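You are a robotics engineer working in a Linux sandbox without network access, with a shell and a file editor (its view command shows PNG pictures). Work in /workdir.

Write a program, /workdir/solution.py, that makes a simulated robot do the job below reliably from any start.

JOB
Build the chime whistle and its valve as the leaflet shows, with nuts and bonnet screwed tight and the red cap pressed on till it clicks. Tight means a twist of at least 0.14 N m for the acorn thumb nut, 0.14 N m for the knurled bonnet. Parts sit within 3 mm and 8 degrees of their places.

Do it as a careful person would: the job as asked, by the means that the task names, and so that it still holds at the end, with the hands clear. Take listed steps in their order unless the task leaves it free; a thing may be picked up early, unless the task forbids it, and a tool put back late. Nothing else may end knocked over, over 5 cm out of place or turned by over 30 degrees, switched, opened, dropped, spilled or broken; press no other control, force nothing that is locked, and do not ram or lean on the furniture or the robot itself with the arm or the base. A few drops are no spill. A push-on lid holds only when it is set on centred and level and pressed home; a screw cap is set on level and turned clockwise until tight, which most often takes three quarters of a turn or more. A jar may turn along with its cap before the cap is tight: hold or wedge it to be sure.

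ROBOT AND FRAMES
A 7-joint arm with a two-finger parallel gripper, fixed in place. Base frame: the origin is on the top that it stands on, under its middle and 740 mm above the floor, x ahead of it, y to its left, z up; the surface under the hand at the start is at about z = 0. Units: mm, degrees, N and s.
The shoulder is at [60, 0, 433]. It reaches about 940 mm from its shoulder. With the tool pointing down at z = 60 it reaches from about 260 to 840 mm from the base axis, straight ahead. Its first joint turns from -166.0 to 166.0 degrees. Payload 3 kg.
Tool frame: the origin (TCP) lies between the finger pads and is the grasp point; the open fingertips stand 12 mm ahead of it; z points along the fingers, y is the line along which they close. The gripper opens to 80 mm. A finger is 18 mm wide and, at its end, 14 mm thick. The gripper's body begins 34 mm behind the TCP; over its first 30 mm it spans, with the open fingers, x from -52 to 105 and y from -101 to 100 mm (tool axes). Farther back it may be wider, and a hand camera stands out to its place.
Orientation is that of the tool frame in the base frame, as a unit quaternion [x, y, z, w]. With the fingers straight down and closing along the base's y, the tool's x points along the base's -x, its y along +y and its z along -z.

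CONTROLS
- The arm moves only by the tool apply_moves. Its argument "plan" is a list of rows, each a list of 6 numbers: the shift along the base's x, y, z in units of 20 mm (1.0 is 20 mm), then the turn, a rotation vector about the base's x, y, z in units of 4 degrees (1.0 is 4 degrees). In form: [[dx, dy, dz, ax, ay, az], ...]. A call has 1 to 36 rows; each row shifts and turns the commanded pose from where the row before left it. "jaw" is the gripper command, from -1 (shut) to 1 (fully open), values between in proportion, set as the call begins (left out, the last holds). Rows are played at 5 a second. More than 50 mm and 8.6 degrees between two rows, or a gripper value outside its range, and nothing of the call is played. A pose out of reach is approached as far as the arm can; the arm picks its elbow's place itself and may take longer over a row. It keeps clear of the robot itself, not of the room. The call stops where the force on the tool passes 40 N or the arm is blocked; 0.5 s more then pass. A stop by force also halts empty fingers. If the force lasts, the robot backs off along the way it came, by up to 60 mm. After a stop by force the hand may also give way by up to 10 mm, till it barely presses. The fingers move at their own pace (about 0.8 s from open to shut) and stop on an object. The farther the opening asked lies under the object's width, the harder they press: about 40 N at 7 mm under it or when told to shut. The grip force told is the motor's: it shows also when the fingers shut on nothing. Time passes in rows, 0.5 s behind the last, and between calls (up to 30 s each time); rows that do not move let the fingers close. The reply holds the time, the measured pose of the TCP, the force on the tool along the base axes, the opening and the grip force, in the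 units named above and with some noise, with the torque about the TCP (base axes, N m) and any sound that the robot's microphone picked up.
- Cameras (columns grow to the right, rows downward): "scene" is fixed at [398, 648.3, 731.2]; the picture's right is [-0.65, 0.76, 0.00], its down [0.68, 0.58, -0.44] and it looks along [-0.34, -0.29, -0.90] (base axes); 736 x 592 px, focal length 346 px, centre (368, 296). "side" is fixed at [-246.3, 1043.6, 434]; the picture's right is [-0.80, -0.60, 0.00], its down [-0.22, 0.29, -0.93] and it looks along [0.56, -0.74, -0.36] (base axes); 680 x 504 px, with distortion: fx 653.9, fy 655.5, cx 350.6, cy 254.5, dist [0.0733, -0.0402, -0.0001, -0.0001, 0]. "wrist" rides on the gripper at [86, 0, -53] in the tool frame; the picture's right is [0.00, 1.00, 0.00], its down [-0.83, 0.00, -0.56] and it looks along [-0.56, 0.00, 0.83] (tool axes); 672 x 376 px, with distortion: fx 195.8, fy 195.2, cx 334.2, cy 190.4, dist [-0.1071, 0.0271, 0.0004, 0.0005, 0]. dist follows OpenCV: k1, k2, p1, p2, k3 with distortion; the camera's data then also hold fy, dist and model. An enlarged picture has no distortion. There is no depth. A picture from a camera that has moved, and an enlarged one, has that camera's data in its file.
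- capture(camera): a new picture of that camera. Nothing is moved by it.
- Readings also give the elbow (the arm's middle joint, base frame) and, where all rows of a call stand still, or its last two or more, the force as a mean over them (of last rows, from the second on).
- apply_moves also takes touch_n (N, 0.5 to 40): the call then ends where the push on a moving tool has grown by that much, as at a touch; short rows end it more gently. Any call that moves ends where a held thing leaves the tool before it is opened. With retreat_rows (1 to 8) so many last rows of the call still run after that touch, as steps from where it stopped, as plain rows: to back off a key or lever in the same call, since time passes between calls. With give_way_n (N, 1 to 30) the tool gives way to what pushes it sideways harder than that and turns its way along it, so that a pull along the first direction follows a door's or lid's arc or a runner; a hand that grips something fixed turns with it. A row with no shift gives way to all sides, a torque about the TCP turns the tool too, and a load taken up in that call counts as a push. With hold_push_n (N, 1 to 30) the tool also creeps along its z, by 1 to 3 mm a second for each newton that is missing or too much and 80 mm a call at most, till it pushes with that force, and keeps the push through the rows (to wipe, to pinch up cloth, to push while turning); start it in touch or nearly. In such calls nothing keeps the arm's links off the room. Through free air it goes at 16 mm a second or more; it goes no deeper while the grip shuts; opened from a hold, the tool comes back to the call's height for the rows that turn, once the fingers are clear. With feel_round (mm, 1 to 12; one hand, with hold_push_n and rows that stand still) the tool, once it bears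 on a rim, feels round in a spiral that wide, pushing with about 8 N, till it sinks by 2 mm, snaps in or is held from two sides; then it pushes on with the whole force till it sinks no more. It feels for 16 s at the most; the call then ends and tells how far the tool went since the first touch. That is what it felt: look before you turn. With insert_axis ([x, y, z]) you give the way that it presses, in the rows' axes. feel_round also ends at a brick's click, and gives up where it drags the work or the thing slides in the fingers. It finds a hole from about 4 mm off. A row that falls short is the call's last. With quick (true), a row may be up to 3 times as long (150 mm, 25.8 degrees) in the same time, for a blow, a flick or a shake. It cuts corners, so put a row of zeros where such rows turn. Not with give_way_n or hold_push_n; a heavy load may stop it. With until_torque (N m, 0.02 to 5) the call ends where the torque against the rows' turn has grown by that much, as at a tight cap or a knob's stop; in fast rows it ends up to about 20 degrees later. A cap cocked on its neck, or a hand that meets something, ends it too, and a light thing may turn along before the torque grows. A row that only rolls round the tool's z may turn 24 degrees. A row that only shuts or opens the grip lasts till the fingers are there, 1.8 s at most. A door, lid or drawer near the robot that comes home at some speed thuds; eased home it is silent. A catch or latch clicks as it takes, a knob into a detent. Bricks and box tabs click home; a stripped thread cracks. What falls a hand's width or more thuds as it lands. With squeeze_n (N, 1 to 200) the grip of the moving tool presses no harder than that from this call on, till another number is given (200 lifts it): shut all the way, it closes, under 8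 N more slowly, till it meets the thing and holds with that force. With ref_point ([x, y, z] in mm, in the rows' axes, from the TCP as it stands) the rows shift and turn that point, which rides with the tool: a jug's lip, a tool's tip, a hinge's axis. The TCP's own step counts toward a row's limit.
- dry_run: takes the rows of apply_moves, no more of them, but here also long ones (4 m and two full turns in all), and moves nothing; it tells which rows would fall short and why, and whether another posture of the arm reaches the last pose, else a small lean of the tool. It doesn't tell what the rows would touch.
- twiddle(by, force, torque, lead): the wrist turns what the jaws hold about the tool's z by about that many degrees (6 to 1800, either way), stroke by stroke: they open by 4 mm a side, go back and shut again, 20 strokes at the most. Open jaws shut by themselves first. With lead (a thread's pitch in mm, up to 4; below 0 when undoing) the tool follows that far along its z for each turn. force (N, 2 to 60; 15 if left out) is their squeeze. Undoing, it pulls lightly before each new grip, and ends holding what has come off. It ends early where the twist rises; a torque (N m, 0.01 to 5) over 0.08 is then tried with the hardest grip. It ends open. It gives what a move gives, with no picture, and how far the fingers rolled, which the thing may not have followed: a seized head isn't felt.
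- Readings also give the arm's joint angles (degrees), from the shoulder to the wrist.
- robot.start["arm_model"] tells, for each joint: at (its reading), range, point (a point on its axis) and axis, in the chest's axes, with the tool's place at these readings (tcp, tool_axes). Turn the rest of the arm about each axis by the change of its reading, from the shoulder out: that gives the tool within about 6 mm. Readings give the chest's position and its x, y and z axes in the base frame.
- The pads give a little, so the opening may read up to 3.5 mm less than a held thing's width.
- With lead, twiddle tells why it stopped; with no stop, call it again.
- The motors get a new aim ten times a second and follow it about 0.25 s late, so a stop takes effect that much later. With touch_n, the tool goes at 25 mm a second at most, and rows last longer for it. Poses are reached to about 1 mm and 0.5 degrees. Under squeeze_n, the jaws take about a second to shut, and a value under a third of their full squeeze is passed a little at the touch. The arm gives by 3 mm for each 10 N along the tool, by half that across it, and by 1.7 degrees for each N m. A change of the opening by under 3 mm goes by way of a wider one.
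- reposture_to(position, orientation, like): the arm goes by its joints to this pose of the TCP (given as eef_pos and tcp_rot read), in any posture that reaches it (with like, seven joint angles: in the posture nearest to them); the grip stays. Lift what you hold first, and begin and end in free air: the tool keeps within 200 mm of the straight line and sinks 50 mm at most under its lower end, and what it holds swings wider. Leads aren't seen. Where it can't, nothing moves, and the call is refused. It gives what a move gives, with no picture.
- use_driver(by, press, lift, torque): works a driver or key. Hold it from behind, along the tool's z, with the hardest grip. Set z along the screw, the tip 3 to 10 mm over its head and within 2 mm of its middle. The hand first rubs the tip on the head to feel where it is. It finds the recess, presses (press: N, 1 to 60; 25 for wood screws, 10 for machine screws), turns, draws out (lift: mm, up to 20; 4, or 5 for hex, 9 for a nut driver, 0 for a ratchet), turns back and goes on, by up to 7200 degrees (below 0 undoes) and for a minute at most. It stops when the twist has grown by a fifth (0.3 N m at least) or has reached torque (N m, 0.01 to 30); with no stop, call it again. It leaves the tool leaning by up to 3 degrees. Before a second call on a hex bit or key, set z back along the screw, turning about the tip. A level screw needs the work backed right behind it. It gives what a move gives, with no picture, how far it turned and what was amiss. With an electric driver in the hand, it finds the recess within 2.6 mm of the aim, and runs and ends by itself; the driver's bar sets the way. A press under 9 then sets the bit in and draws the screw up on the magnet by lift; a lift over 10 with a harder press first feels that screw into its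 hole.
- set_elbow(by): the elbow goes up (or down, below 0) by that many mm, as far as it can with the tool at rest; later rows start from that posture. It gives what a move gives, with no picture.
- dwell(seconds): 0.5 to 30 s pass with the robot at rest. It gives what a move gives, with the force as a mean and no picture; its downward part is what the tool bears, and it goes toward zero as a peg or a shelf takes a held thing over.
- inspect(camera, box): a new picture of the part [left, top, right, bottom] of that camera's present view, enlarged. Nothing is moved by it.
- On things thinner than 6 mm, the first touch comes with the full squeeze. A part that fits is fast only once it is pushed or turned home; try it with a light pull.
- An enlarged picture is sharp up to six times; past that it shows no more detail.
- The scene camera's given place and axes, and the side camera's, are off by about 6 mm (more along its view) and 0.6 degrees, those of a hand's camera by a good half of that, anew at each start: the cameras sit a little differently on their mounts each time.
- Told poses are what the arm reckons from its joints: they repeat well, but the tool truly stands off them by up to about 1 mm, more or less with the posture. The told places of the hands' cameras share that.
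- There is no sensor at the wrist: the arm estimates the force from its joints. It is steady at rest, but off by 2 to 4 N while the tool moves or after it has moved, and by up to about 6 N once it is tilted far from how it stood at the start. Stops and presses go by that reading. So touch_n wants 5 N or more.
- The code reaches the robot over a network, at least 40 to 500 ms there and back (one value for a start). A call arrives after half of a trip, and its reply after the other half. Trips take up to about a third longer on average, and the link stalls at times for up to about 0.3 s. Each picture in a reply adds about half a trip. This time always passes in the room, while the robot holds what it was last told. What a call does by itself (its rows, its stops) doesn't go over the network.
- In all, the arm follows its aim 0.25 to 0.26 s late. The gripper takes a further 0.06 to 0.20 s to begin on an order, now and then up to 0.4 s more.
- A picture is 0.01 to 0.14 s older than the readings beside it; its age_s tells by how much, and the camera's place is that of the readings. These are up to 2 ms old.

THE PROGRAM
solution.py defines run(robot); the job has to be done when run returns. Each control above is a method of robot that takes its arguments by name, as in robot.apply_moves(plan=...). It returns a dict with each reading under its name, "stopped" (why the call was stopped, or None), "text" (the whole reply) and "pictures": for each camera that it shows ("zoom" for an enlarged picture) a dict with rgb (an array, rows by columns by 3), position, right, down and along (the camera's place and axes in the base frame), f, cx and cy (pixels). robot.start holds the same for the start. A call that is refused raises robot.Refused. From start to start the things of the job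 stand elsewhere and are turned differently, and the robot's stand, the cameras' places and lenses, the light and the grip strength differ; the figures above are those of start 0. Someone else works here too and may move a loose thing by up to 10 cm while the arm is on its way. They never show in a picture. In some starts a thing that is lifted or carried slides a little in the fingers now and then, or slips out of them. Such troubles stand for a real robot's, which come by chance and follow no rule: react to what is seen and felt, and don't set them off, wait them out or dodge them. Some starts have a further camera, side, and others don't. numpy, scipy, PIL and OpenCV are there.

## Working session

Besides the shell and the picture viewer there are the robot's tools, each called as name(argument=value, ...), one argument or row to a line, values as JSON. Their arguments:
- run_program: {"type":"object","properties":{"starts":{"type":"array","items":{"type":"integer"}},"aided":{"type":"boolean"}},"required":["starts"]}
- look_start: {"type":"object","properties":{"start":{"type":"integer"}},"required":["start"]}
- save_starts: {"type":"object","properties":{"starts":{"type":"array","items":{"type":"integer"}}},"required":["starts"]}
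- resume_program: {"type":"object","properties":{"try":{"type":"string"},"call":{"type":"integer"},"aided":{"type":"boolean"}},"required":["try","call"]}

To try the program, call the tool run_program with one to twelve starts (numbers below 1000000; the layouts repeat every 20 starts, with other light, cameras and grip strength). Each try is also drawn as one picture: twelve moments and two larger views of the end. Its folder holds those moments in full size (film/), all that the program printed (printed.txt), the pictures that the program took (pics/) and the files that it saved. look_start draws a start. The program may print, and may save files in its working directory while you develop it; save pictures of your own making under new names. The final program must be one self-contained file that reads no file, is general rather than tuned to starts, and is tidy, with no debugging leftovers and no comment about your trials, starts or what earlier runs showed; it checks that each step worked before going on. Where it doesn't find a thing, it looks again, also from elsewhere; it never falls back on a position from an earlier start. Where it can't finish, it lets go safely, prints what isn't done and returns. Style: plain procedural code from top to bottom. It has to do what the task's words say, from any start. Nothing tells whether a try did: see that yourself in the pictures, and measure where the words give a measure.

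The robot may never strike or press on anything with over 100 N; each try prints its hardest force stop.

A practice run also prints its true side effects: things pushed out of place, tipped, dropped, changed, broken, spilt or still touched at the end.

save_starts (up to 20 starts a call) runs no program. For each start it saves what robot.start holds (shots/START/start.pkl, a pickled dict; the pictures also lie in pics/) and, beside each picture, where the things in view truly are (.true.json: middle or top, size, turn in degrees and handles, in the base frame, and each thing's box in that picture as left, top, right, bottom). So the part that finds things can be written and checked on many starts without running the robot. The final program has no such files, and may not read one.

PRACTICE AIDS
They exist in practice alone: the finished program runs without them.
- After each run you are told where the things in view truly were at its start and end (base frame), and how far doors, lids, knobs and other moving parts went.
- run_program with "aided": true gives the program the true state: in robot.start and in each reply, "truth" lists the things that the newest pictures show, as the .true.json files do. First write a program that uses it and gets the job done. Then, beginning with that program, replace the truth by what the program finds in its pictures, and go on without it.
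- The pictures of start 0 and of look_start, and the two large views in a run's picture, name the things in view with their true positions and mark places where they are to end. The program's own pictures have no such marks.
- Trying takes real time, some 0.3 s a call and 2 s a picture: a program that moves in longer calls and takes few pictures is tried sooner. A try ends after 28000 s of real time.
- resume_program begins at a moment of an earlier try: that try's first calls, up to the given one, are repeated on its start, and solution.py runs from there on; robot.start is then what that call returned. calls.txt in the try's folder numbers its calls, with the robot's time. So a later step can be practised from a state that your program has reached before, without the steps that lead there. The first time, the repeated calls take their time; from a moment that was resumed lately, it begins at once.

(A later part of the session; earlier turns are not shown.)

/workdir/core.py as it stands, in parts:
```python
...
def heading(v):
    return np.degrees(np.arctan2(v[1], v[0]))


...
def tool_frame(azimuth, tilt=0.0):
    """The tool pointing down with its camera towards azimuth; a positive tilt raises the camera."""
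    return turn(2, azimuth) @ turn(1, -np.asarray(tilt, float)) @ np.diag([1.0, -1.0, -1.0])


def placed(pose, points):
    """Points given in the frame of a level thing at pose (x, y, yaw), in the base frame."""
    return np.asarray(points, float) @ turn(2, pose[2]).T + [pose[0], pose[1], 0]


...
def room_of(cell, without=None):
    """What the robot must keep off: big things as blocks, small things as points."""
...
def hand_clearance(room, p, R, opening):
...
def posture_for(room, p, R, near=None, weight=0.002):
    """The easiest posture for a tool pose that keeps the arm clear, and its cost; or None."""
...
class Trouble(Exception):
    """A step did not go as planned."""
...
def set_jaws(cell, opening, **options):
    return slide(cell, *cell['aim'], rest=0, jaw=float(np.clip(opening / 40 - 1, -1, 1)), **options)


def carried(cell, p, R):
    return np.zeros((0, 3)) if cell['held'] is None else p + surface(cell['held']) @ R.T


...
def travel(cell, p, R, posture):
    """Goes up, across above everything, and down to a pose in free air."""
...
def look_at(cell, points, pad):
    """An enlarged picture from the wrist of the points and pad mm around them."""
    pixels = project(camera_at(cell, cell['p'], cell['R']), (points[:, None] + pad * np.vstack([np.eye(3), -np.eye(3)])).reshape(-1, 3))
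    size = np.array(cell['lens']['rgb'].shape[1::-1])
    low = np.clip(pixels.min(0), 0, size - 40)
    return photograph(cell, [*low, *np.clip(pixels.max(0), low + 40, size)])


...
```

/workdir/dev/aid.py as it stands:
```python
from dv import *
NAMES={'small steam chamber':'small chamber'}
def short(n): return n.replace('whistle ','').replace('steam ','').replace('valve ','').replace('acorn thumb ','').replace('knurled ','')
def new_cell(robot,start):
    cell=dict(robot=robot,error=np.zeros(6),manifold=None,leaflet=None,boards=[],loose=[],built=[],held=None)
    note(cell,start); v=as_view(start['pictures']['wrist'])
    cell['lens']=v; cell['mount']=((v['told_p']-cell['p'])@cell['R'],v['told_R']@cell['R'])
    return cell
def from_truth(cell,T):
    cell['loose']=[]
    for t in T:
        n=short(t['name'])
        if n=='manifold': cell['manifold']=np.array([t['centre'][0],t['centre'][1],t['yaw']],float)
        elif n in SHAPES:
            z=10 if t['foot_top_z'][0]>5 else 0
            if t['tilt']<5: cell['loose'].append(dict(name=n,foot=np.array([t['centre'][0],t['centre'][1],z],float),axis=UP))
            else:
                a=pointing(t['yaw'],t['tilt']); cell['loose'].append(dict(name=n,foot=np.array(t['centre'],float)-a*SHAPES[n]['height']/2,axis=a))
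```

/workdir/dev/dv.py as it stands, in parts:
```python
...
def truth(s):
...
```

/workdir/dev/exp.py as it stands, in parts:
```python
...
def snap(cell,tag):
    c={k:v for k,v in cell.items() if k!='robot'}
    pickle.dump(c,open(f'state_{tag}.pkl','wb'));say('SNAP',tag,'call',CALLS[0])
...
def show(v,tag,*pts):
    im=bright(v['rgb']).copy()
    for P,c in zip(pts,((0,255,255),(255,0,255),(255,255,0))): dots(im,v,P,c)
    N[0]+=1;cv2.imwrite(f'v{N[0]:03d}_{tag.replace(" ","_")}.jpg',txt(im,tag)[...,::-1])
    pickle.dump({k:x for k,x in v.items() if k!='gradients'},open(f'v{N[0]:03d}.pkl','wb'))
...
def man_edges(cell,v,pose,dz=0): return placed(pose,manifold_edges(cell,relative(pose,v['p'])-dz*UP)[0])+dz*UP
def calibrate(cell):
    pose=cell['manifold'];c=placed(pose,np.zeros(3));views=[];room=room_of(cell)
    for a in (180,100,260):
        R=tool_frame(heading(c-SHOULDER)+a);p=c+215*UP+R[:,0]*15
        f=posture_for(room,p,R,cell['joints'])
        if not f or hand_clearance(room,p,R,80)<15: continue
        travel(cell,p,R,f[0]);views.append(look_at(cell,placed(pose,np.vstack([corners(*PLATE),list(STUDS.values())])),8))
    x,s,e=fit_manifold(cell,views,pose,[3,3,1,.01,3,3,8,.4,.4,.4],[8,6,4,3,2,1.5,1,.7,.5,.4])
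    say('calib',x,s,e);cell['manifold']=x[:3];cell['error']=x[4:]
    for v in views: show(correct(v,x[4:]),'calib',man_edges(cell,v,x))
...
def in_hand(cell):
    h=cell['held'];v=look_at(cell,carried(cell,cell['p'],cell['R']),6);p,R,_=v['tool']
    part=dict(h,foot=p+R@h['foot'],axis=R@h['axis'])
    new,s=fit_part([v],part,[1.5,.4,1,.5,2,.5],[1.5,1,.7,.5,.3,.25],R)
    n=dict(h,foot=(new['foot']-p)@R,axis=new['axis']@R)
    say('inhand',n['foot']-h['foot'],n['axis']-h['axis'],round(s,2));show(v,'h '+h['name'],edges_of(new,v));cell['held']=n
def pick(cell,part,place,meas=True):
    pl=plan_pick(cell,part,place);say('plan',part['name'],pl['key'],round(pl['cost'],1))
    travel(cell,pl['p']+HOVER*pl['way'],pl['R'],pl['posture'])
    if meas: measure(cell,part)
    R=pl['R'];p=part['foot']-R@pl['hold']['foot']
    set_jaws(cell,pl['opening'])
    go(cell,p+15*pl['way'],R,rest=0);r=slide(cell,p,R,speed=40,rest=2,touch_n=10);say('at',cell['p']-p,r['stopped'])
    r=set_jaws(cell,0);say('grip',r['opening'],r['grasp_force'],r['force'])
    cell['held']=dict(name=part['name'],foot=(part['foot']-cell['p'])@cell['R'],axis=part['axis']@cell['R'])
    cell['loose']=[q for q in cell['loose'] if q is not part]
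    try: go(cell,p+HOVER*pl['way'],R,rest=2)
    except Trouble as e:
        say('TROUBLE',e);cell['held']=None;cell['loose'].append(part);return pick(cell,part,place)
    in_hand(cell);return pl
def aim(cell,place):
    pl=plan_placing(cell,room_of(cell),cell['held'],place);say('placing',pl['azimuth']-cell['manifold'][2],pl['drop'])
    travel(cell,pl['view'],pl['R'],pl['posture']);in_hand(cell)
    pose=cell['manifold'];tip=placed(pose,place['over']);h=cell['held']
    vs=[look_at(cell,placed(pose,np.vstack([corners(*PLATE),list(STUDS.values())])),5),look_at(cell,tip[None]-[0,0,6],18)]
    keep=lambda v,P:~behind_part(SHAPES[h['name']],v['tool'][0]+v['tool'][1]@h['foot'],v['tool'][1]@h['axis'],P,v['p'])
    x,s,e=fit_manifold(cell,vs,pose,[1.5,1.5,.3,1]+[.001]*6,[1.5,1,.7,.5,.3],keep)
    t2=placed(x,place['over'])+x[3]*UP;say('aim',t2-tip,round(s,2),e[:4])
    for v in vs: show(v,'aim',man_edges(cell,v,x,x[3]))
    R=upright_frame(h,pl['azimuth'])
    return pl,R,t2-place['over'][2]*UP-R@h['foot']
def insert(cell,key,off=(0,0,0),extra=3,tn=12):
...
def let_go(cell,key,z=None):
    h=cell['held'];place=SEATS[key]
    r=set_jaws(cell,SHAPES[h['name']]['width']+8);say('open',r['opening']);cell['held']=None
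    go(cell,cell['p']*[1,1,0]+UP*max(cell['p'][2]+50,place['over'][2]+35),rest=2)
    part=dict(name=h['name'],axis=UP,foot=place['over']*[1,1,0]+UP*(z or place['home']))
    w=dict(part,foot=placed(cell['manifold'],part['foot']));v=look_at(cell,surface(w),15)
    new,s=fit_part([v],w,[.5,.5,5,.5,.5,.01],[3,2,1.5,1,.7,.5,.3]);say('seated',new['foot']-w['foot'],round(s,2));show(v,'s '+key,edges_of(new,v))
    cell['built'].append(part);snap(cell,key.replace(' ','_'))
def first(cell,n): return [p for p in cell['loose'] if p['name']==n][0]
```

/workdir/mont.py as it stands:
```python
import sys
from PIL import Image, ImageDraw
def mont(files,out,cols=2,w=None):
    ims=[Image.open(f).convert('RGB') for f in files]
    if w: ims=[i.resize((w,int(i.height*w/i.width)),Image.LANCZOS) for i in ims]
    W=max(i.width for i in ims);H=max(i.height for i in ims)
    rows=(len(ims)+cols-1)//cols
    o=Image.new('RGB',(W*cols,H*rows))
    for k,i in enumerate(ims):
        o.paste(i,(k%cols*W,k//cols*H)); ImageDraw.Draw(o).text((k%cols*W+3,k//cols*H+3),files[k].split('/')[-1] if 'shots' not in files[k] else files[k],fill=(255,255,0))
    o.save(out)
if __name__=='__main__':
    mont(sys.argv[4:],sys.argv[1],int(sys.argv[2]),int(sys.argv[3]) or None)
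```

```bash
cd /workdir/runs/007_start12; cut -c1-300 trace.txt | grep -v inspect | sed -n '1,45p'; echo ...; tail -32 trace.txt | grep -v inspect| cut -c1-300; python3 ../../mont.py /tmp/a.png 3 450 $(ls v*.jpg | tail -12)
```

```text
## plan small spindle (np.int64(0), 45, 0) 0.7
81 reposture_to {'position': array([522. , 124.2, 155.1]), 'like': array([  18.,   21.,   -2.,  144.,    8.,   11., -173.])} -> {'time': 149.5, 'stopped': None, 'eef_pos': [522.4, 123.4, 155.1], 'force': [-0.4, 1.0, -0.1], 'wrist_torque': [-0.27, -0.07, -0.07], 'opening': 46.2, 'grasp_force': 0.1, '
82 reposture_to {'position': array([615., 187., 132.]), 'like': array([  19.,   35.,   -1.,  118.,    1.,   27., -162.])} -> {'time': 151.4, 'stopped': None, 'eef_pos': [615.3, 187.2, 132.0], 'force': [1.0, 1.0, 0.8], 'wrist_torque': [-0.3, 0.09, -0.04], 'opening': 46.2, 'grasp_force': 0.1, 'joint a
83 apply_moves {'plan': '3x[  0.   0. -12.   0.  -0.   0.]'} -> {'time': 152.9, 'stopped': None, 'eef_pos': [615.1, 187.2, 119.9], 'force': [0.2, 1.9, 0.0], 'wrist_torque': [-0.33, -0.01, 0.15], 'opening': 46.2, 'grasp_force': 0.1, 'joint angles': [19.2, 36.9, -0.5, 117.1, 0.9, 26.1, -162.1]}
## measure small spindle [-0.21 -0.56 -0.12] 0.84
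85 apply_moves {'plan': '1x[0. 0. 0. 0. 0. 0.]', 'jaw': -0.275} -> {'time': 155.2, 'stopped': None, 'eef_pos': [615.1, 187.2, 119.9], 'force': [0.4, 1.6, 0.0], 'wrist_torque': [-0.31, 0.02, 0.13], 'opening': 29.2, 'grasp_force': 0.1, 'joint angles': [19.2, 36.9, -0.5, 117.1, 0.9, 26.1, -162.1]}
86 apply_moves {'plan': '3x[ -0.2  -0.6 -50.1   0.    0.    0. ]'} -> {'time': 156.7, 'stopped': None, 'eef_pos': [614.7, 186.6, 70.2], 'force': [0.6, -0.2, -0.6], 'wrist_torque': [0.08, 0.08, 0.05], 'opening': 29.2, 'grasp_force': 0.0, 'joint angles': [18.6, 43.9, 0.0, 114.3, 0.1, 21.9, -161.6]}
87 apply_moves {'plan': '4x[  0.   0. -15.   0.   0.   0.]', 'touch_n': 10} -> {'time': 158.7, 'stopped': None, 'eef_pos': [614.2, 186.5, 54.9], 'force': [0.9, 0.6, 1.3], 'wrist_torque': [-0.03, 0.14, 0.05], 'opening': 29.2, 'grasp_force': 0.1, 'joint angles': [18.4, 46.1, 0.2, 113.3, -0.2, 20.6, -1
## at [-0.59  0.06  0.02] None
88 apply_moves {'plan': '1x[0. 0. 0. 0. 0. 0.]', 'jaw': -1.0} -> {'time': 160.2, 'stopped': None, 'eef_pos': [614.2, 186.5, 55.0], 'force': [0.9, 0.9, 1.3], 'wrist_torque': [-0.07, 0.16, 0.03], 'opening': 11.9, 'grasp_force': 26.7, 'joint angles': [18.4, 46.1, 0.2, 113.3, -0.1, 20.6, -161.4]}
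## grip 11.9 26.7 [0.9, 0.9, 1.3]
89 apply_moves {'plan': '5x[ 0.  0. 65.  0.  0.  0.]'} -> {'time': 162.5, 'stopped': 'stopped in row 5: the held thing left the tool; the commanded pose is now the measured one', 'eef_pos': [614.8, 186.9, 119.7], 'force': [0.0, 0.5, -0.1], 'wrist_torque': [-0.03, 0.04, -0.02], 'opening': 0.0, 'grasp
    TEXT ] | stops so far: 1, the hardest at 40 N | stopped in row 5: the held thing left the tool; the commanded pose is now the measured one
## TROUBLE a move fell short (stopped in row 5: the held thing left the tool; the commanded pose is now the measured one)
## plan small spindle (np.int64(0), 45, 0) 0.9
90 apply_moves {'plan': '1x[ 0.   0.  12.3  0.   0.   0. ]'} -> {'time': 164.0, 'stopped': None, 'eef_pos': [614.5, 186.9, 132.0], 'force': [-0.1, 0.6, -0.6], 'wrist_torque': [-0.12, 0.13, -0.19], 'opening': 0.0, 'grasp_force': 19.7, 'joint angles': [19.1, 35.2, -0.4, 117.8, 0.6, 27.1, -161.9]}
91 reposture_to {'position': array([614.5, 186.9, 131.9]), 'like': array([ 19.,  35.,   0., 118.,  -0.,  27., -35.])} -> {'time': 168.2, 'stopped': None, 'eef_pos': [614.9, 186.7, 131.6], 'force': [0.3, 1.0, 1.3], 'wrist_torque': [-0.05, 0.16, -0.04], 'opening': 0.0, 'grasp_force': 19.7, 'joint angl
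92 reposture_to {'position': array([614.8, 186.4, 132. ]), 'like': array([ 18.,  35.,   1., 118.,  -1.,  27.,  92.])} -> {'time': 172.3, 'stopped': None, 'eef_pos': [615.3, 186.5, 131.7], 'force': [1.2, 0.4, 0.8], 'wrist_torque': [-0.06, 0.32, -0.01], 'opening': 0.0, 'grasp_force': 19.9, 'joint angl
93 apply_moves {'plan': '3x[  0.    0.  -12.1  -0.    0.   -0. ]'} -> {'time': 173.8, 'stopped': None, 'eef_pos': [614.8, 186.2, 120.1], 'force': [0.5, 0.6, 1.7], 'wrist_torque': [-0.04, 0.2, 0.08], 'opening': 0.0, 'grasp_force': 19.7, 'joint angles': [19.7, 36.8, -1.1, 117.2, 1.4, 26.2, 90.6]}
## measure small spindle [-0.31 -1.25 -0.16] 0.77
95 apply_moves {'plan': '1x[0. 0. 0. 0. 0. 0.]', 'jaw': -0.275} -> {'time': 176.2, 'stopped': None, 'eef_pos': [614.8, 186.2, 120.1], 'force': [0.3, 0.9, 1.7], 'wrist_torque': [-0.06, 0.19, 0.08], 'opening': 28.9, 'grasp_force': 0.1, 'joint angles': [19.7, 36.8, -1.1, 117.2, 1.4, 26.2, 90.6]}
96 apply_moves {'plan': '3x[ -0.3  -1.2 -50.2   0.    0.    0. ]'} -> {'time': 178.0, 'stopped': None, 'eef_pos': [615.1, 185.3, 69.8], 'force': [0.2, -0.2, 0.5], 'wrist_torque': [-0.02, 0.26, 0.06], 'opening': 28.9, 'grasp_force': 0.0, 'joint angles': [19.6, 44.0, -1.0, 114.2, 1.9, 22.1, 90.2]}
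97 apply_moves {'plan': '4x[  0.   0. -15.   0.   0.   0.]', 'touch_n': 10} -> {'time': 179.9, 'stopped': None, 'eef_pos': [614.8, 185.5, 54.8], 'force': [1.1, 0.4, -0.4], 'wrist_torque': [-0.11, 0.22, 0.0], 'opening': 28.9, 'grasp_force': 0.0, 'joint angles': [19.7, 46.2, -1.0, 113.2, 2.0, 20.9, 90
## at [0.32 0.3  0.09] None
98 apply_moves {'plan': '1x[0. 0. 0. 0. 0. 0.]', 'jaw': -1.0} -> {'time': 181.5, 'stopped': None, 'eef_pos': [614.8, 185.5, 54.9], 'force': [1.1, 0.4, -0.3], 'wrist_torque': [-0.12, 0.22, -0.01], 'opening': 12.6, 'grasp_force': 27.3, 'joint angles': [19.7, 46.2, -1.0, 113.2, 2.0, 20.9, 90.1]}
## grip 12.6 27.3 [1.1, 0.4, -0.3]
99 apply_moves {'plan': '5x[ 0.  0. 65.  0.  0.  0.]'} -> {'time': 183.5, 'stopped': None, 'eef_pos': [614.4, 185.5, 119.8], 'force': [0.6, 0.6, -0.2], 'wrist_torque': [-0.12, 0.14, -0.21], 'opening': 12.6, 'grasp_force': 26.9, 'joint angles': [18.9, 36.8, -0.4, 117.4, 0.4, 25.8, 91.2]}
## inhand [-0.08 -0.02  0.08] [-0.02  0.01  0.  ] 0.74
## placing 315.0 0
101 apply_moves {'plan': '2x[-0.1  0.3 45.7  0.   0.   0. ]'} -> {'time': 185.8, 'stopped': None, 'eef_pos': [614.1, 185.0, 165.0], 'force': [-0.3, 0.4, -1.0], 'wrist_torque': [-0.1, 0.07, -0.1], 'opening': 12.6, 'grasp_force': 27.4, 'joint angles': [19.2, 30.7, -0.7, 119.2, 0.5, 30.2, 91.1]}
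102 reposture_to {'position': array([490.7, -27.7, 180.2]), 'like': array([  2.,  12.,  -5., 150.,  -1.,  18.,  86.])} -> {'time': 188.0, 'stopped': None, 'eef_pos': [490.3, -28.3, 180.3], 'force': [0.7, 0.2, -0.5], 'wrist_torque': [-0.04, 0.16, 0.02], 'opening': 12.6, 'grasp_force': 26.4, 'joint an
103 apply_moves {'plan': '3x[ 0. -0.  0.  0. -0. -0.]'} -> {'time': 189.6, 'stopped': None, 'eef_pos': [490.5, -27.9, 180.2], 'force': [0.6, 0.7, -0.6], 'wrist_torque': [-0.13, 0.15, 0.04], 'opening': 12.6, 'grasp_force': 26.9, 'joint angles': [3.3, 11.7, -6.4, 150.3, 0.4, 17.7, 84.8]}
## inhand [0.   0.06 0.21] [-0.01 -0.    0.  ] 0.74
## aim [0.52 0.52 0.35] 0.71 [0.07 0.05 0.05 0.14]
107 apply_moves {'plan': '1x[ 0.4  0.9 -1.5 -0.4 -0.  -0. ]'} -> {'time': 193.1, 'stopped': None, 'eef_pos': [491.2, -26.6, 178.9], 'force': [0.5, 0.0, -0.6], 'wrist_torque': [-0.03, 0.17, 0.11], 'opening': 12.6, 'grasp_force': 26.8, 'joint angles': [4.3, 12.0, -7.2, 150.0, -1.1, 17.9, 86.6]}
108 apply_moves {'plan': '3x[  0.   0. -16.   0.   0.   0.]'} -> {'time': 194.7, 'stopped': None, 'eef_pos': [491.5, -26.7, 162.9], 'force': [0.2, -0.1, -0.9], 'wrist_torque': [0.02, 0.19, 0.11], 'opening': 12.6, 'grasp_force': 27.1, 'joint angles': [4.0, 15.0, -6.7, 149.5, -0.4, 15.5, 86.1]}
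## above [  0.38   0.15 117.11]
## SNAP above_small_spindle call 108
109 apply_moves {'plan': '17x[  0.    0.  -76.2   0.    0.    0. ]', 'touch_n': 12} -> {'time': 199.2, 'stopped': "stopped in row 17: the force on the tool changed by as much as was asked; the commanded pose now lies on the row's line, as far along as the tool got", 'eef_pos': [490.8, -28.8, 88.5], 
    TEXT ] | stops so far: 1, the hardest at 40 N | stopped in row 17: the force on the tool changed by as much as was asked; the commanded pose now lies on the row's line, as far along as the tool got
## down [-0.32 -1.95 42.71] goal 40.8 True [-0.2, -1.3, 0.4]
110 apply_moves {'plan': '1x[0. 0. 0. 0. 0. 0.]', 'jaw': -0.475} -> {'time': 200.7, 'stopped': None, 'eef_pos': [490.8, -28.8, 88.4], 'force': [0.2, -0.3, -0.6], 'wrist_torque': [-0.01, 0.27, 0.11], 'opening': 20.7, 'grasp_force': 0.0, 'joint angles': [1.2, 29.0, -3.7, 145.7, 2.3, 5.3, 84.0]}
## open 20.7
111 apply_moves {'plan': '5x[-0.3 -1.9 59.5  0.   0.   0. ]'} -> {'time': 202.7, 'stopped': None, 'eef_pos': [490.1, -30.2, 147.6], 'force': [0.0, 1.5, -0.3], 'wrist_torque': [-0.19, 0.07, -0.03], 'opening': 20.7, 'grasp_force': 0.0, 'joint angles': [3.3, 17.8, -6.2, 149.1, 1.5, 13.1, 84.3]}
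## seated [ 0.37 -0.19 -0.25] 0.8
...
## open 20.7
174 apply_moves {'plan': '5x[-0.1 -2.  60.1  0.   0.   0. ]'} -> {'time': 316.3, 'stopped': None, 'eef_pos': [404.2, 49.7, 175.0], 'force': [0.8, 0.9, 0.7], 'wrist_torque': [-0.24, 0.08, -0.03], 'opening': 20.7, 'grasp_force': 0.1, 'joint angles': [17.9, 4.1, -9.8, 164.7, -5.0, 11.4, 101.3]}
## seated [ 0.26 -0.19 -0.14] 0.78
## SNAP large_spindle call 175
## plan small bell (np.int64(0), 30, 0) 0.8
176 reposture_to {'position': array([636.4, 175.7, 163.8]), 'like': array([ 22.,  33.,  -5., 115.,  -3.,  32., 102.])} -> {'time': 320.1, 'stopped': None, 'eef_pos': [636.1, 175.9, 164.0], 'force': [0.0, 1.0, 0.9], 'wrist_torque': [-0.29, -0.1, -0.09], 'opening': 20.7, 'grasp_force': 0.0, 'joint ang
177 reposture_to {'position': array([740., 341., 132.]), 'like': array([ 26.,  62.,   1.,  65.,  -1.,  52., 102.])} -> {'time': 322.6, 'stopped': None, 'eef_pos': [740.2, 341.5, 131.8], 'force': [-0.3, 1.1, 0.6], 'wrist_torque': [-0.13, -0.09, -0.09], 'opening': 20.7, 'grasp_force': 0.1, 'joint angl
178 apply_moves {'plan': '4x[  0.  -0. -37.   0.  -0.  -0.]'} -> {'time': 324.4, 'stopped': None, 'eef_pos': [739.7, 341.1, 94.9], 'force': [0.6, -0.2, 0.8], 'wrist_torque': [0.04, 0.01, 0.02], 'opening': 20.7, 'grasp_force': 0.0, 'joint angles': [26.8, 66.8, -0.2, 62.7, 0.1, 50.4, 101.5]}
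## measure small bell [-0.38 -1.23 -0.15] 0.82
180 apply_moves {'plan': '1x[0. 0. 0. 0. 0. 0.]', 'jaw': 0.050000000000000044} -> {'time': 326.7, 'stopped': None, 'eef_pos': [739.7, 341.1, 94.9], 'force': [0.3, -0.2, 0.5], 'wrist_torque': [0.05, -0.03, 0.03], 'opening': 41.8, 'grasp_force': 0.0, 'joint angles': [26.8, 66.7, -0.2, 62.7, 0.1, 50.4,
181 apply_moves {'plan': '3x[ -0.4  -1.2 -50.1   0.    0.    0. ]'} -> {'time': 328.3, 'stopped': None, 'eef_pos': [740.1, 340.0, 45.7], 'force': [0.3, 0.4, 0.4], 'wrist_torque': [-0.09, 0.0, 0.03], 'opening': 41.8, 'grasp_force': 0.0, 'joint angles': [26.8, 74.2, -0.4, 56.4, 0.3, 49.2, 101.4]}
182 apply_moves {'plan': '4x[  0.   0. -15.   0.   0.   0.]', 'touch_n': 10} -> {'time': 330.2, 'stopped': None, 'eef_pos': [739.9, 339.9, 29.9], 'force': [-0.4, -0.1, 0.2], 'wrist_torque': [-0.05, 0.05, 0.05], 'opening': 41.8, 'grasp_force': 0.0, 'joint angles': [26.8, 76.9, -0.4, 53.8, 0.4, 49.2, 
## at [0.28 0.13 0.05] None
183 apply_moves {'plan': '1x[0. 0. 0. 0. 0. 0.]', 'jaw': -1.0} -> {'time': 332.1, 'stopped': None, 'eef_pos': [739.9, 339.9, 30.0], 'force': [-0.6, -0.2, 0.1], 'wrist_torque': [-0.02, 0.01, 0.04], 'opening': 25.5, 'grasp_force': 26.9, 'joint angles': [26.8, 76.9, -0.4, 53.8, 0.4, 49.2, 101.4]}
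## grip 25.5 26.9 [-0.6, -0.2, 0.1]
184 apply_moves {'plan': '5x[ 0.  0. 65.  0.  0.  0.]'} -> {'time': 334.1, 'stopped': None, 'eef_pos': [739.1, 339.5, 94.8], 'force': [-0.7, 0.6, 0.0], 'wrist_torque': [-0.15, -0.01, -0.06], 'opening': 0.0, 'grasp_force': 19.4, 'joint angles': [27.0, 66.5, -0.7, 63.2, 0.6, 50.2, 101.2]}
## inhand [ 0.29 -0.01  0.2 ] [-0.01 -0.    0.  ] 0.24
## placing 315.0 0
186 apply_moves {'plan': '2x[-0.5 -0.3 55.6  0.   0.   0. ]'} -> {'time': 336.2, 'stopped': 'stopped in row 1: the held thing left the tool; the commanded pose is now the measured one', 'eef_pos': [739.8, 340.0, 95.5], 'force': [0.4, 0.3, 1.4], 'wrist_torque': [-0.04, 0.02, -0.08], 'opening': 0.0, '
    TEXT 0, 1.0]] | stops so far: 1, the hardest at 40 N | stopped in row 1: the held thing left the tool; the commanded pose is now the measured one
187 reposture_to {'position': array([683.7, 122.1, 137.1]), 'like': array([ 11.,  40.,  -0., 106.,  -1.,  33.,  94.])} -> {'time': 338.7, 'stopped': None, 'eef_pos': [683.9, 121.3, 137.3], 'force': [-0.7, 1.2, 0.1], 'wrist_torque': [-0.18, 0.09, -0.06], 'opening': 0.0, 'grasp_force': 19.5, 'joint an
188 reposture_to {'position': array([490.9, -29.1, 165.3]), 'like': array([ -4.,  14.,   0., 150.,  -2.,  16.,  86.])} -> {'time': 341.1, 'stopped': None, 'eef_pos': [490.6, -29.5, 165.3], 'force': [0.7, 0.8, 0.4], 'wrist_torque': [-0.07, 0.13, -0.05], 'opening': 0.0, 'grasp_force': 19.4, 'joint ang
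189 apply_moves {'plan': '3x[ 0. -0.  0. -0. -0. -0.]'} -> {'time': 342.7, 'stopped': None, 'eef_pos': [490.9, -29.2, 165.4], 'force': [0.9, 0.7, 0.9], 'wrist_torque': [-0.12, 0.09, -0.07], 'opening': 0.0, 'grasp_force': 19.1, 'joint angles': [-2.4, 14.4, -1.3, 149.5, 0.0, 16.2, 84.2]}
## inhand [0.09 0.   0.4 ] [-0.01  0.    0.  ] 0.27
## aim [0.48 0.4  0.28] 0.66 [0.06 0.04 0.05 0.12]
193 apply_moves {'plan': '2x[  0.4   0.7 -43.3  -0.8  -0.1   0. ]'} -> {'time': 346.8, 'stopped': None, 'eef_pos': [491.2, -28.5, 125.6], 'force': [-4.5, 1.1, 10.0], 'wrist_torque': [-0.02, 0.12, 0.19], 'opening': 0.0, 'grasp_force': 19.4, 'joint angles': [-0.7, 21.9, -2.7, 147.9, -1.0, 10.0, 85.7]}
```

View /tmp/a.png

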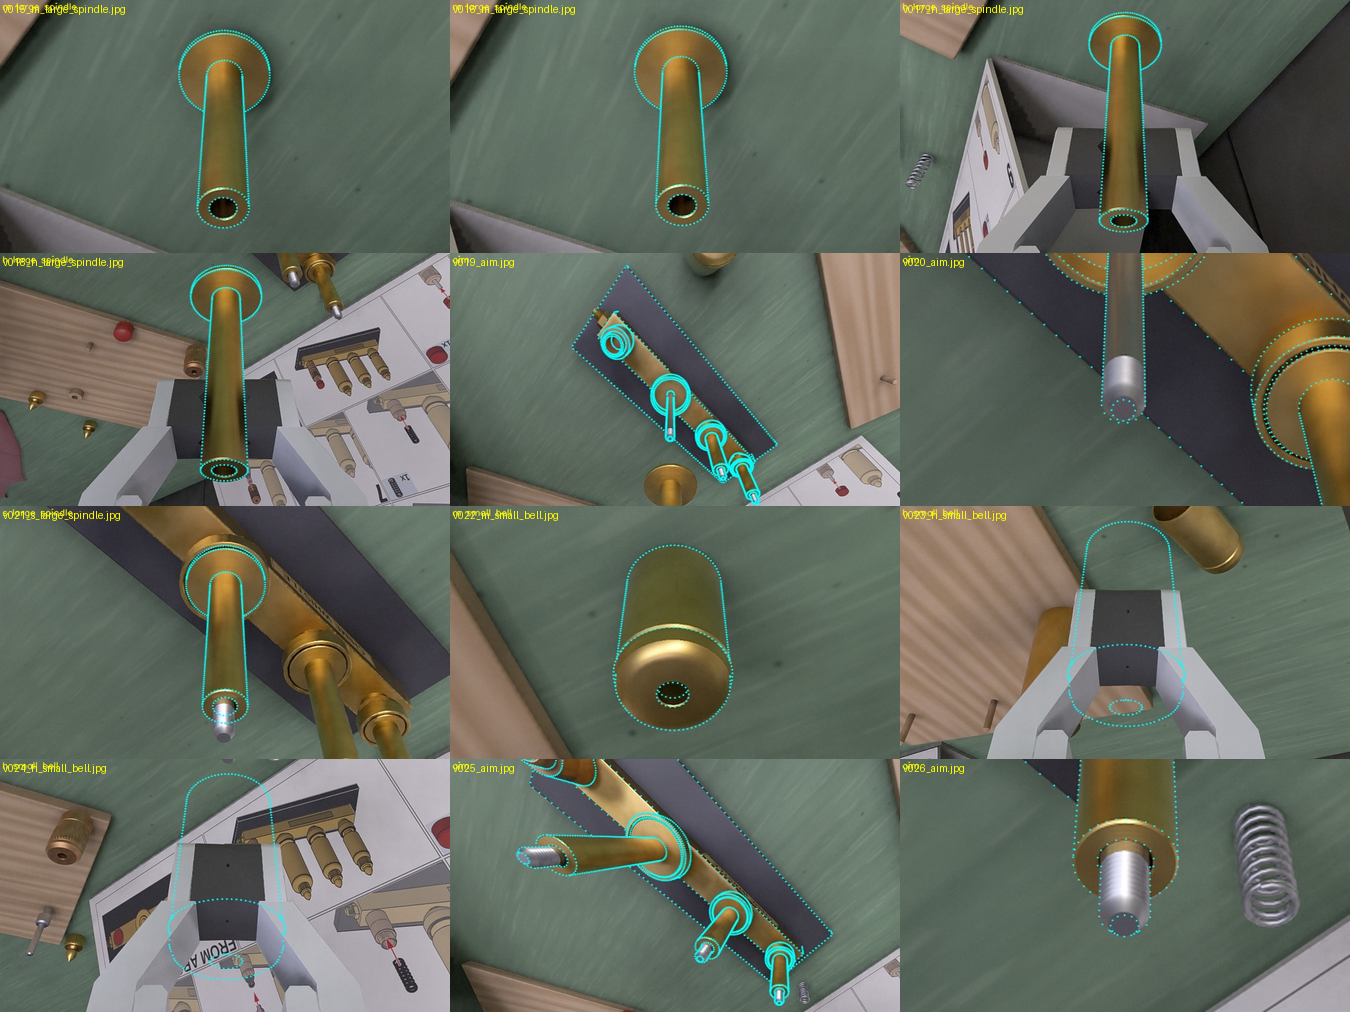

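```bash
cd /workdir; python3 - <<'E'
s=open('dev/exp.py').read()
s=s.replace("[1.5,.4,1,.5,2,.5]","[1.5,.4,.7,.2,.15,.2]")
s=s.replace("""    try: go(cell,p+HOVER*pl['way'],R,rest=2)
""","""    try:
        go(cell,p+HOVER*pl['way'],R,rest=2)
        if cell['opening']<2: raise Trouble('empty')
""")
s=s.replace("""    for a in (180,100,260):
        R=tool_frame(heading(c-SHOULDER)+a);p=c+215*UP+R[:,0]*15
""","""    for a,x,z in ((180,-70,200),(180,70,200),(90,0,215),(270,0,215)):
        R=tool_frame(heading(c-SHOULDER)+a);p=placed(pose,[x,0,z])+R[:,0]*15
""")
s=s.replace("travel(cell,pl['view'],pl['R'],pl['posture']);in_hand(cell)","travel(cell,pl['view'],pl['R'],pl['posture'])\n    if cell['opening']<2: raise Trouble('lost')\n    in_hand(cell)")
s+='''
def around(cell,tag,P,pad=25,azs=(180,90),tilt=-20,d=45):
    for a in azs:
        R=tool_frame(cell['manifold'][2]+a,tilt);p=P-R[:,2]*d+UP*25
        f=posture_for(room_of(cell),p,R,cell['joints'])
        if f and hand_clearance(room_of(cell),p,R,80)>8:
            travel(cell,p,R,f[0]);v=look_at(cell,P[None],pad);show(v,tag,man_edges(cell,v,cell['manifold']))
'''
open('dev/exp.py','w').write(s)
E
cat > solution.py <<'E'
import sys; sys.path.insert(0,'/workdir/dev')
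from exp import *
def run(robot):
    s=int(os.getcwd().split('start')[-1])
    cell=new_cell(robot,robot.start);from_truth(cell,truth(12));cell['leaflet']=np.array([520,-160,-45.])
    for z in (80,0):
        set_jaws(cell,z);show(look_at(cell,(cell['p']+cell['R']@[0,0,0])[None],z/2+18),'fingers')
    set_jaws(cell,60)
    calibrate(cell);snap(cell,'cal')
    if s==32:
        for key in ('small chamber','small spindle','small bell'):
            pick(cell,first(cell,key),SEATS[key]);insert(cell,key);let_go(cell,key)
        pick(cell,first(cell,'nut'),SEATS['small nut']);insert(cell,'small nut',extra=6,tn=8);snap(cell,'nut_on')
        v=look_at(cell,carried(cell,cell['p'],cell['R']),20);show(v,'nut on')
    else:
        V=placed(cell['manifold'],VALVE)
        around(cell,'valve',V,14,(270,),20,30)
        pick(cell,first(cell,'spring'),SEATS['spring']);insert(cell,'spring',tn=7);let_go(cell,'spring')
        set_jaws(cell,70);around(cell,'spring in',V,18,(270,90));snap(cell,'spring2')
E
```

```text
(no output)
```

run_program(
  starts=[32,52],
)

```text
start 32: the program ran to its end; ended at 163 s after 111 calls; force stops 0; side effects: cw nut small is still touched; picture: runs/008_start32/film.png
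truly, at the start (base frame, mm): whistle manifold middle [424.0, 34.0, 70.0], turned 137.0 degrees; small steam chamber middle [779.0, 256.0, 11.0], turned 126.0 degrees; small whistle spindle middle [615.0, 187.0, 39.0], turned -26.0 degrees; small whistle bell middle [740.0, 341.0, 23.0], turned -129.0 degrees; middle steam chamber middle [617.0, 309.0, 21.0], turned 55.0 degrees; middle whistle spindle middle [653.0, 128.0, 45.0], turned -42.0 degrees; middle whistle bell middle [732.0, 218.0, 39.0], turned 148.0 degrees; large steam chamber middle [846.0, 147.0, 11.0], turned 128.0 degrees; large whistle spindle middle [769.0, 20.0, 42.0], turned 59.0 degrees; large whistle bell middle [431.0, 167.0, 36.0], turned -99.0 degrees; valve spring middle [523.0, -93.0, 15.0], turned 117.0 degrees; valve plunger middle [322.0, -313.0, 32.0], turned -44.0 degrees; acorn thumb nut middle [143.0, -285.0, 23.0], turned -137.0 degrees; acorn thumb nut middle [331.0, -392.0, 13.0], turned -30.0 degrees; acorn thumb nut middle [196.0, -376.0, 13.0], turned 1.0 degrees; knurled bonnet middle [374.0, -184.0, 27.0], turned 13.0 degrees
truly, at the end (base frame, mm): whistle manifold middle [424.0, 34.0, 70.0], turned 137.0 degrees; small steam chamber middle [491.0, -29.0, 43.0], turned 128.0 degrees; small whistle spindle middle [491.0, -29.0, 73.0], turned -36.0 degrees; small whistle bell middle [491.0, -30.0, 84.0], turned -143.0 degrees; middle steam chamber middle [617.0, 309.0, 21.0], turned 55.0 degrees; middle whistle spindle middle [653.0, 128.0, 45.0], turned -43.0 degrees; middle whistle bell middle [732.0, 218.0, 39.0], turned 148.0 degrees; large steam chamber middle [846.0, 147.0, 11.0], turned 128.0 degrees; large whistle spindle middle [769.0, 20.0, 42.0],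 turned 59.0 degrees; large whistle bell middle [431.0, 167.0, 36.0], turned -99.0 degrees; valve spring middle [523.0, -93.0, 15.0], turned 117.0 degrees; valve plunger middle [322.0, -313.0, 32.0], turned -44.0 degrees; acorn thumb nut middle [491.0, -29.0, 124.0], turned -75.0 degrees; acorn thumb nut middle [331.0, -392.0, 13.0], turned -30.0 degrees; acorn thumb nut middle [196.0, -376.0, 13.0], turned 1.0 degrees; knurled bonnet middle [374.0, -184.0, 27.0], turned 13.0 degrees
.23 0.14 0.06 0.06 0.05]
SNAP cal call 17
plan small chamber (np.int64(0), 16.5, 3) 2.4
measure small chamber [ 1.35 -0.69 -0.14] 0.84
at [-0.35  0.39 -0.16] None
grip 25.2 25.3 [-0.9, -0.7, -0.7]
inhand [-1.48 -0.33  0.29] [0. 0. 0.] 0.76
placing 120.00000000000003 32
inhand [-0.24 -0.03  0.2 ] [0. 0. 0.] 0.8
aim [ 0.25  0.71 -0.54] 0.73 [0.06 0.17 0.07 0.2 ]
above [ -0.44  -0.06 116.61]
SNAP above_small_chamber call 36
down [-0.14  0.54 63.91] goal 63.8 False [-0.4, 2.6, 0.7]
open 34.2
seated [0.25 0.36 0.12] 0.78
SNAP small_chamber call 40
plan small spindle (np.int64(0), 45, 0) 0.7
measure small spindle [ 1.07 -0.11 -0.1 ] 0.79
at [-0.07  0.31  0.1 ] None
grip 12.0 24.7 [-1.0, -0.6, -0.2]
inhand [-1.23 -0.8  -0.08] [-0. -0.  0.] 0.72
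placing 210.00000000000003 0
inhand [ 0.12 -0.08 -0.09] [-0. -0.  0.] 0.74
aim [-0.49  0.36 -1.36] 0.69 [0.19 0.11 0.06 0.33]
above [ -0.27   0.15 116.74]
SNAP above_small_spindle call 57
down [-0.27  0.75 45.34] goal 40.8 True [-1.0, -0.6, 1.3]
down [-0.27  0.75 45.34] goal 40.8 True [-0.2, -1.3, 0.1]
down [-0.27  0.75 45.34] goal 40.8 True [-1.2, -1.1, 1.3]
open 20.9
seated [-0.16  0.28  0.25] 0.82
SNAP small_spindle call 63
plan small bell (np.int64(0), 30, 0) 1.0
measure small bell [-0.06 -0.43 -0.26] 0.77
at [ 0.16 -0.17 -0.04] None
grip 25.6 25.0 [0.0, -1.5, 0.0]
inhand [-1.37 -0.37  0.09] [-0. -0. -0.] 0.85
placing 225.00000000000003 0
inhand [ 0.01 -0.07 -0.03] [ 0. -0. -0.] 0.85
aim [-0.65  0.53 -0.93] 0.66 [0.14 0.07 0.05 0.24]
above [ 0.26 -0.04 74.8 ]
SNAP above_small_bell call 82
down [-0.54  0.56 71.6 ] goal 56.0 True [-1.2, -0.2, 0.2]
down [-0.64  0.66 71.5 ] goal 56.0 True [-2.6, 0.4, -0.4]
down [-0.64  0.36 71.6 ] goal 56.0 True [-2.8, -1.1, -0.4]
open 33.6
seated [-0.27  0.37  2.03] 0.74
SNAP small_bell call 88
plan nut (np.int64(0), 6, 3) 1.3
measure nut [ 1.72 -0.3  -0.01] 0.7
at [0.28 0.4  3.41] stopped in row 3: the force on the tool changed by as much as was asked; the commanded pose now lies on the row's line, as far along as the tool got
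grip 19.0 24.7 [-1.5, -0.8, -0.4]
inhand [-1.14 -0.62 -0.36] [ 0. -0.  0.] 0.6
placing 225.00000000000003 0.0
inhand [ 0.09 -0.29  0.17] [ 0. -0.  0.] 0.63
aim [-1.18  0.54 -1.33] 0.63 [0.18 0.08 0.06 0.26]
above [ -0.25  -0.19 116.7 ]
SNAP above_small_nut call 107
down [  0.05   0.41 113.1 ] goal 103.0 True [-0.1, 0.2, 0.6]
down [  0.15   0.41 112.9 ] goal 103.0 True [0.2, -0.5, 0.1]
down [  0.15   0.41 112.9 ] goal 103.0 True [0.5, 0.0, 1.2]
SNAP nut_on call 110

start 52: the program ran to its end; ended at 79 s after 50 calls; force stops 0; side effects: none; picture: runs/008_start52/film.png
truly, at the start (base frame, mm): whistle manifold middle [424.0, 34.0, 70.0], turned 137.0 degrees; small steam chamber middle [779.0, 256.0, 11.0], turned 126.0 degrees; small whistle spindle middle [615.0, 187.0, 39.0], turned -26.0 degrees; small whistle bell middle [740.0, 341.0, 23.0], turned -130.0 degrees; middle steam chamber middle [617.0, 309.0, 21.0], turned 55.0 degrees; middle whistle spindle middle [653.0, 128.0, 45.0], turned -43.0 degrees; middle whistle bell middle [732.0, 217.0, 39.0], turned 148.0 degrees; large steam chamber middle [846.0, 147.0, 11.0], turned 128.0 degrees; large whistle spindle middle [769.0, 20.0, 42.0], turned 59.0 degrees; large whistle bell middle [431.0, 167.0, 36.0], turned -99.0 degrees; valve spring middle [523.0, -93.0, 15.0], turned 117.0 degrees; valve plunger middle [322.0, -313.0, 32.0], turned -44.0 degrees; acorn thumb nut middle [143.0, -285.0, 23.0], turned -137.0 degrees; acorn thumb nut middle [331.0, -392.0, 13.0], turned -30.0 degrees; acorn thumb nut middle [195.0, -376.0, 13.0], turned 1.0 degrees; knurled bonnet middle [374.0, -184.0, 27.0], turned 13.0 degrees
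truly, at the end (base frame, mm): whistle manifold middle [424.0, 34.0, 70.0], turned 137.0 degrees; small steam chamber middle [779.0, 256.0, 11.0], turned 126.0 degrees; small whistle spindle middle [615.0, 187.0, 39.0], turned -26.0 degrees; small whistle bell middle [740.0, 341.0, 23.0], turned -130.0 degrees; middle steam chamber middle [617.0, 309.0, 21.0], turned 55.0 degrees; middle whistle spindle middle [653.0, 128.0, 45.0], turned -43.0 degrees; middle whistle bell middle [732.0, 217.0, 39.0], turned 148.0 degrees; large steam chamber middle [846.0, 147.0, 11.0], turned 128.0 degrees; large whistle spindle middle [769.0, 20.0, 42.0], turned 59.0 degrees; large whistle bell middle [431.0, 167.0, 36.0], turned -99.0 degrees; valve spring middle [357.0, 97.0, 59.0], turned 148.0 degrees; valve plunger middle [322.0, -313.0, 32.0], turned -44.0 degrees; acorn thumb nut middle [143.0, -285.0, 23.0], turned -137.0 degrees; acorn thumb nut middle [331.0, -392.0, 13.0], turned -30.0 degrees; acorn thumb nut middle [195.0, -376.0, 13.0], turned 1.0 degrees; knurled bonnet middle [374.0, -184.0, 27.0], turned 13.0 degrees
calib [424.4   33.88 136.78   0.    -2.11  -1.32   8.6   -0.22  -0.29  -0.2 ] 0.7299741960560178 [0.05 0.06 0.06 0.01 0.21 0.22 0.14 0.06 0.05 0.05]
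SNAP cal call 17
plan spring (np.int64(0), 24, 3) 2.3
measure spring [-0.73  0.05  0.  ] 0.83
at [-0.07 -0.25 -0.3 ] None
grip 11.1 24.2 [0.0, -0.8, 2.1]
inhand [ 0.32 -0.33  0.3 ] [ 0. -0. -0.] 0.6
placing 45.0 6
inhand [ 0.26 -0.    0.15] [0. 0. 0.] 0.56
aim [-0.81 -0.54  0.23] 0.74 [0.18 0.07 0.06 0.27]
above [-0.4  -0.04 69.73]
SNAP above_spring call 35
down [-0.    0.16 51.93] goal 52 False [0.0, 0.6, 1.4]
open 19.1
seated [-0.01 -0.2  -3.36] 0.65
SNAP spring call 39
SNAP spring2 call 50
```

```bash
cd /workdir/runs; grep calib 008_start32/printed.txt; python3 ../mont.py /tmp/a.png 3 450 008_start32/v00[12]*.jpg $(ls 008_start32/v*.jpg | tail -10) $(ls 008_start52/v*.jpg | tail -9)
```

```text
calib [425.28  33.69 136.83  -0.     0.74   2.2    1.35  -0.19  -0.31  -0.23] 0.7586087039752545 [0.05 0.06 0.06 0.01 0.22 0.23 0.14 0.06 0.06 0.05]
```

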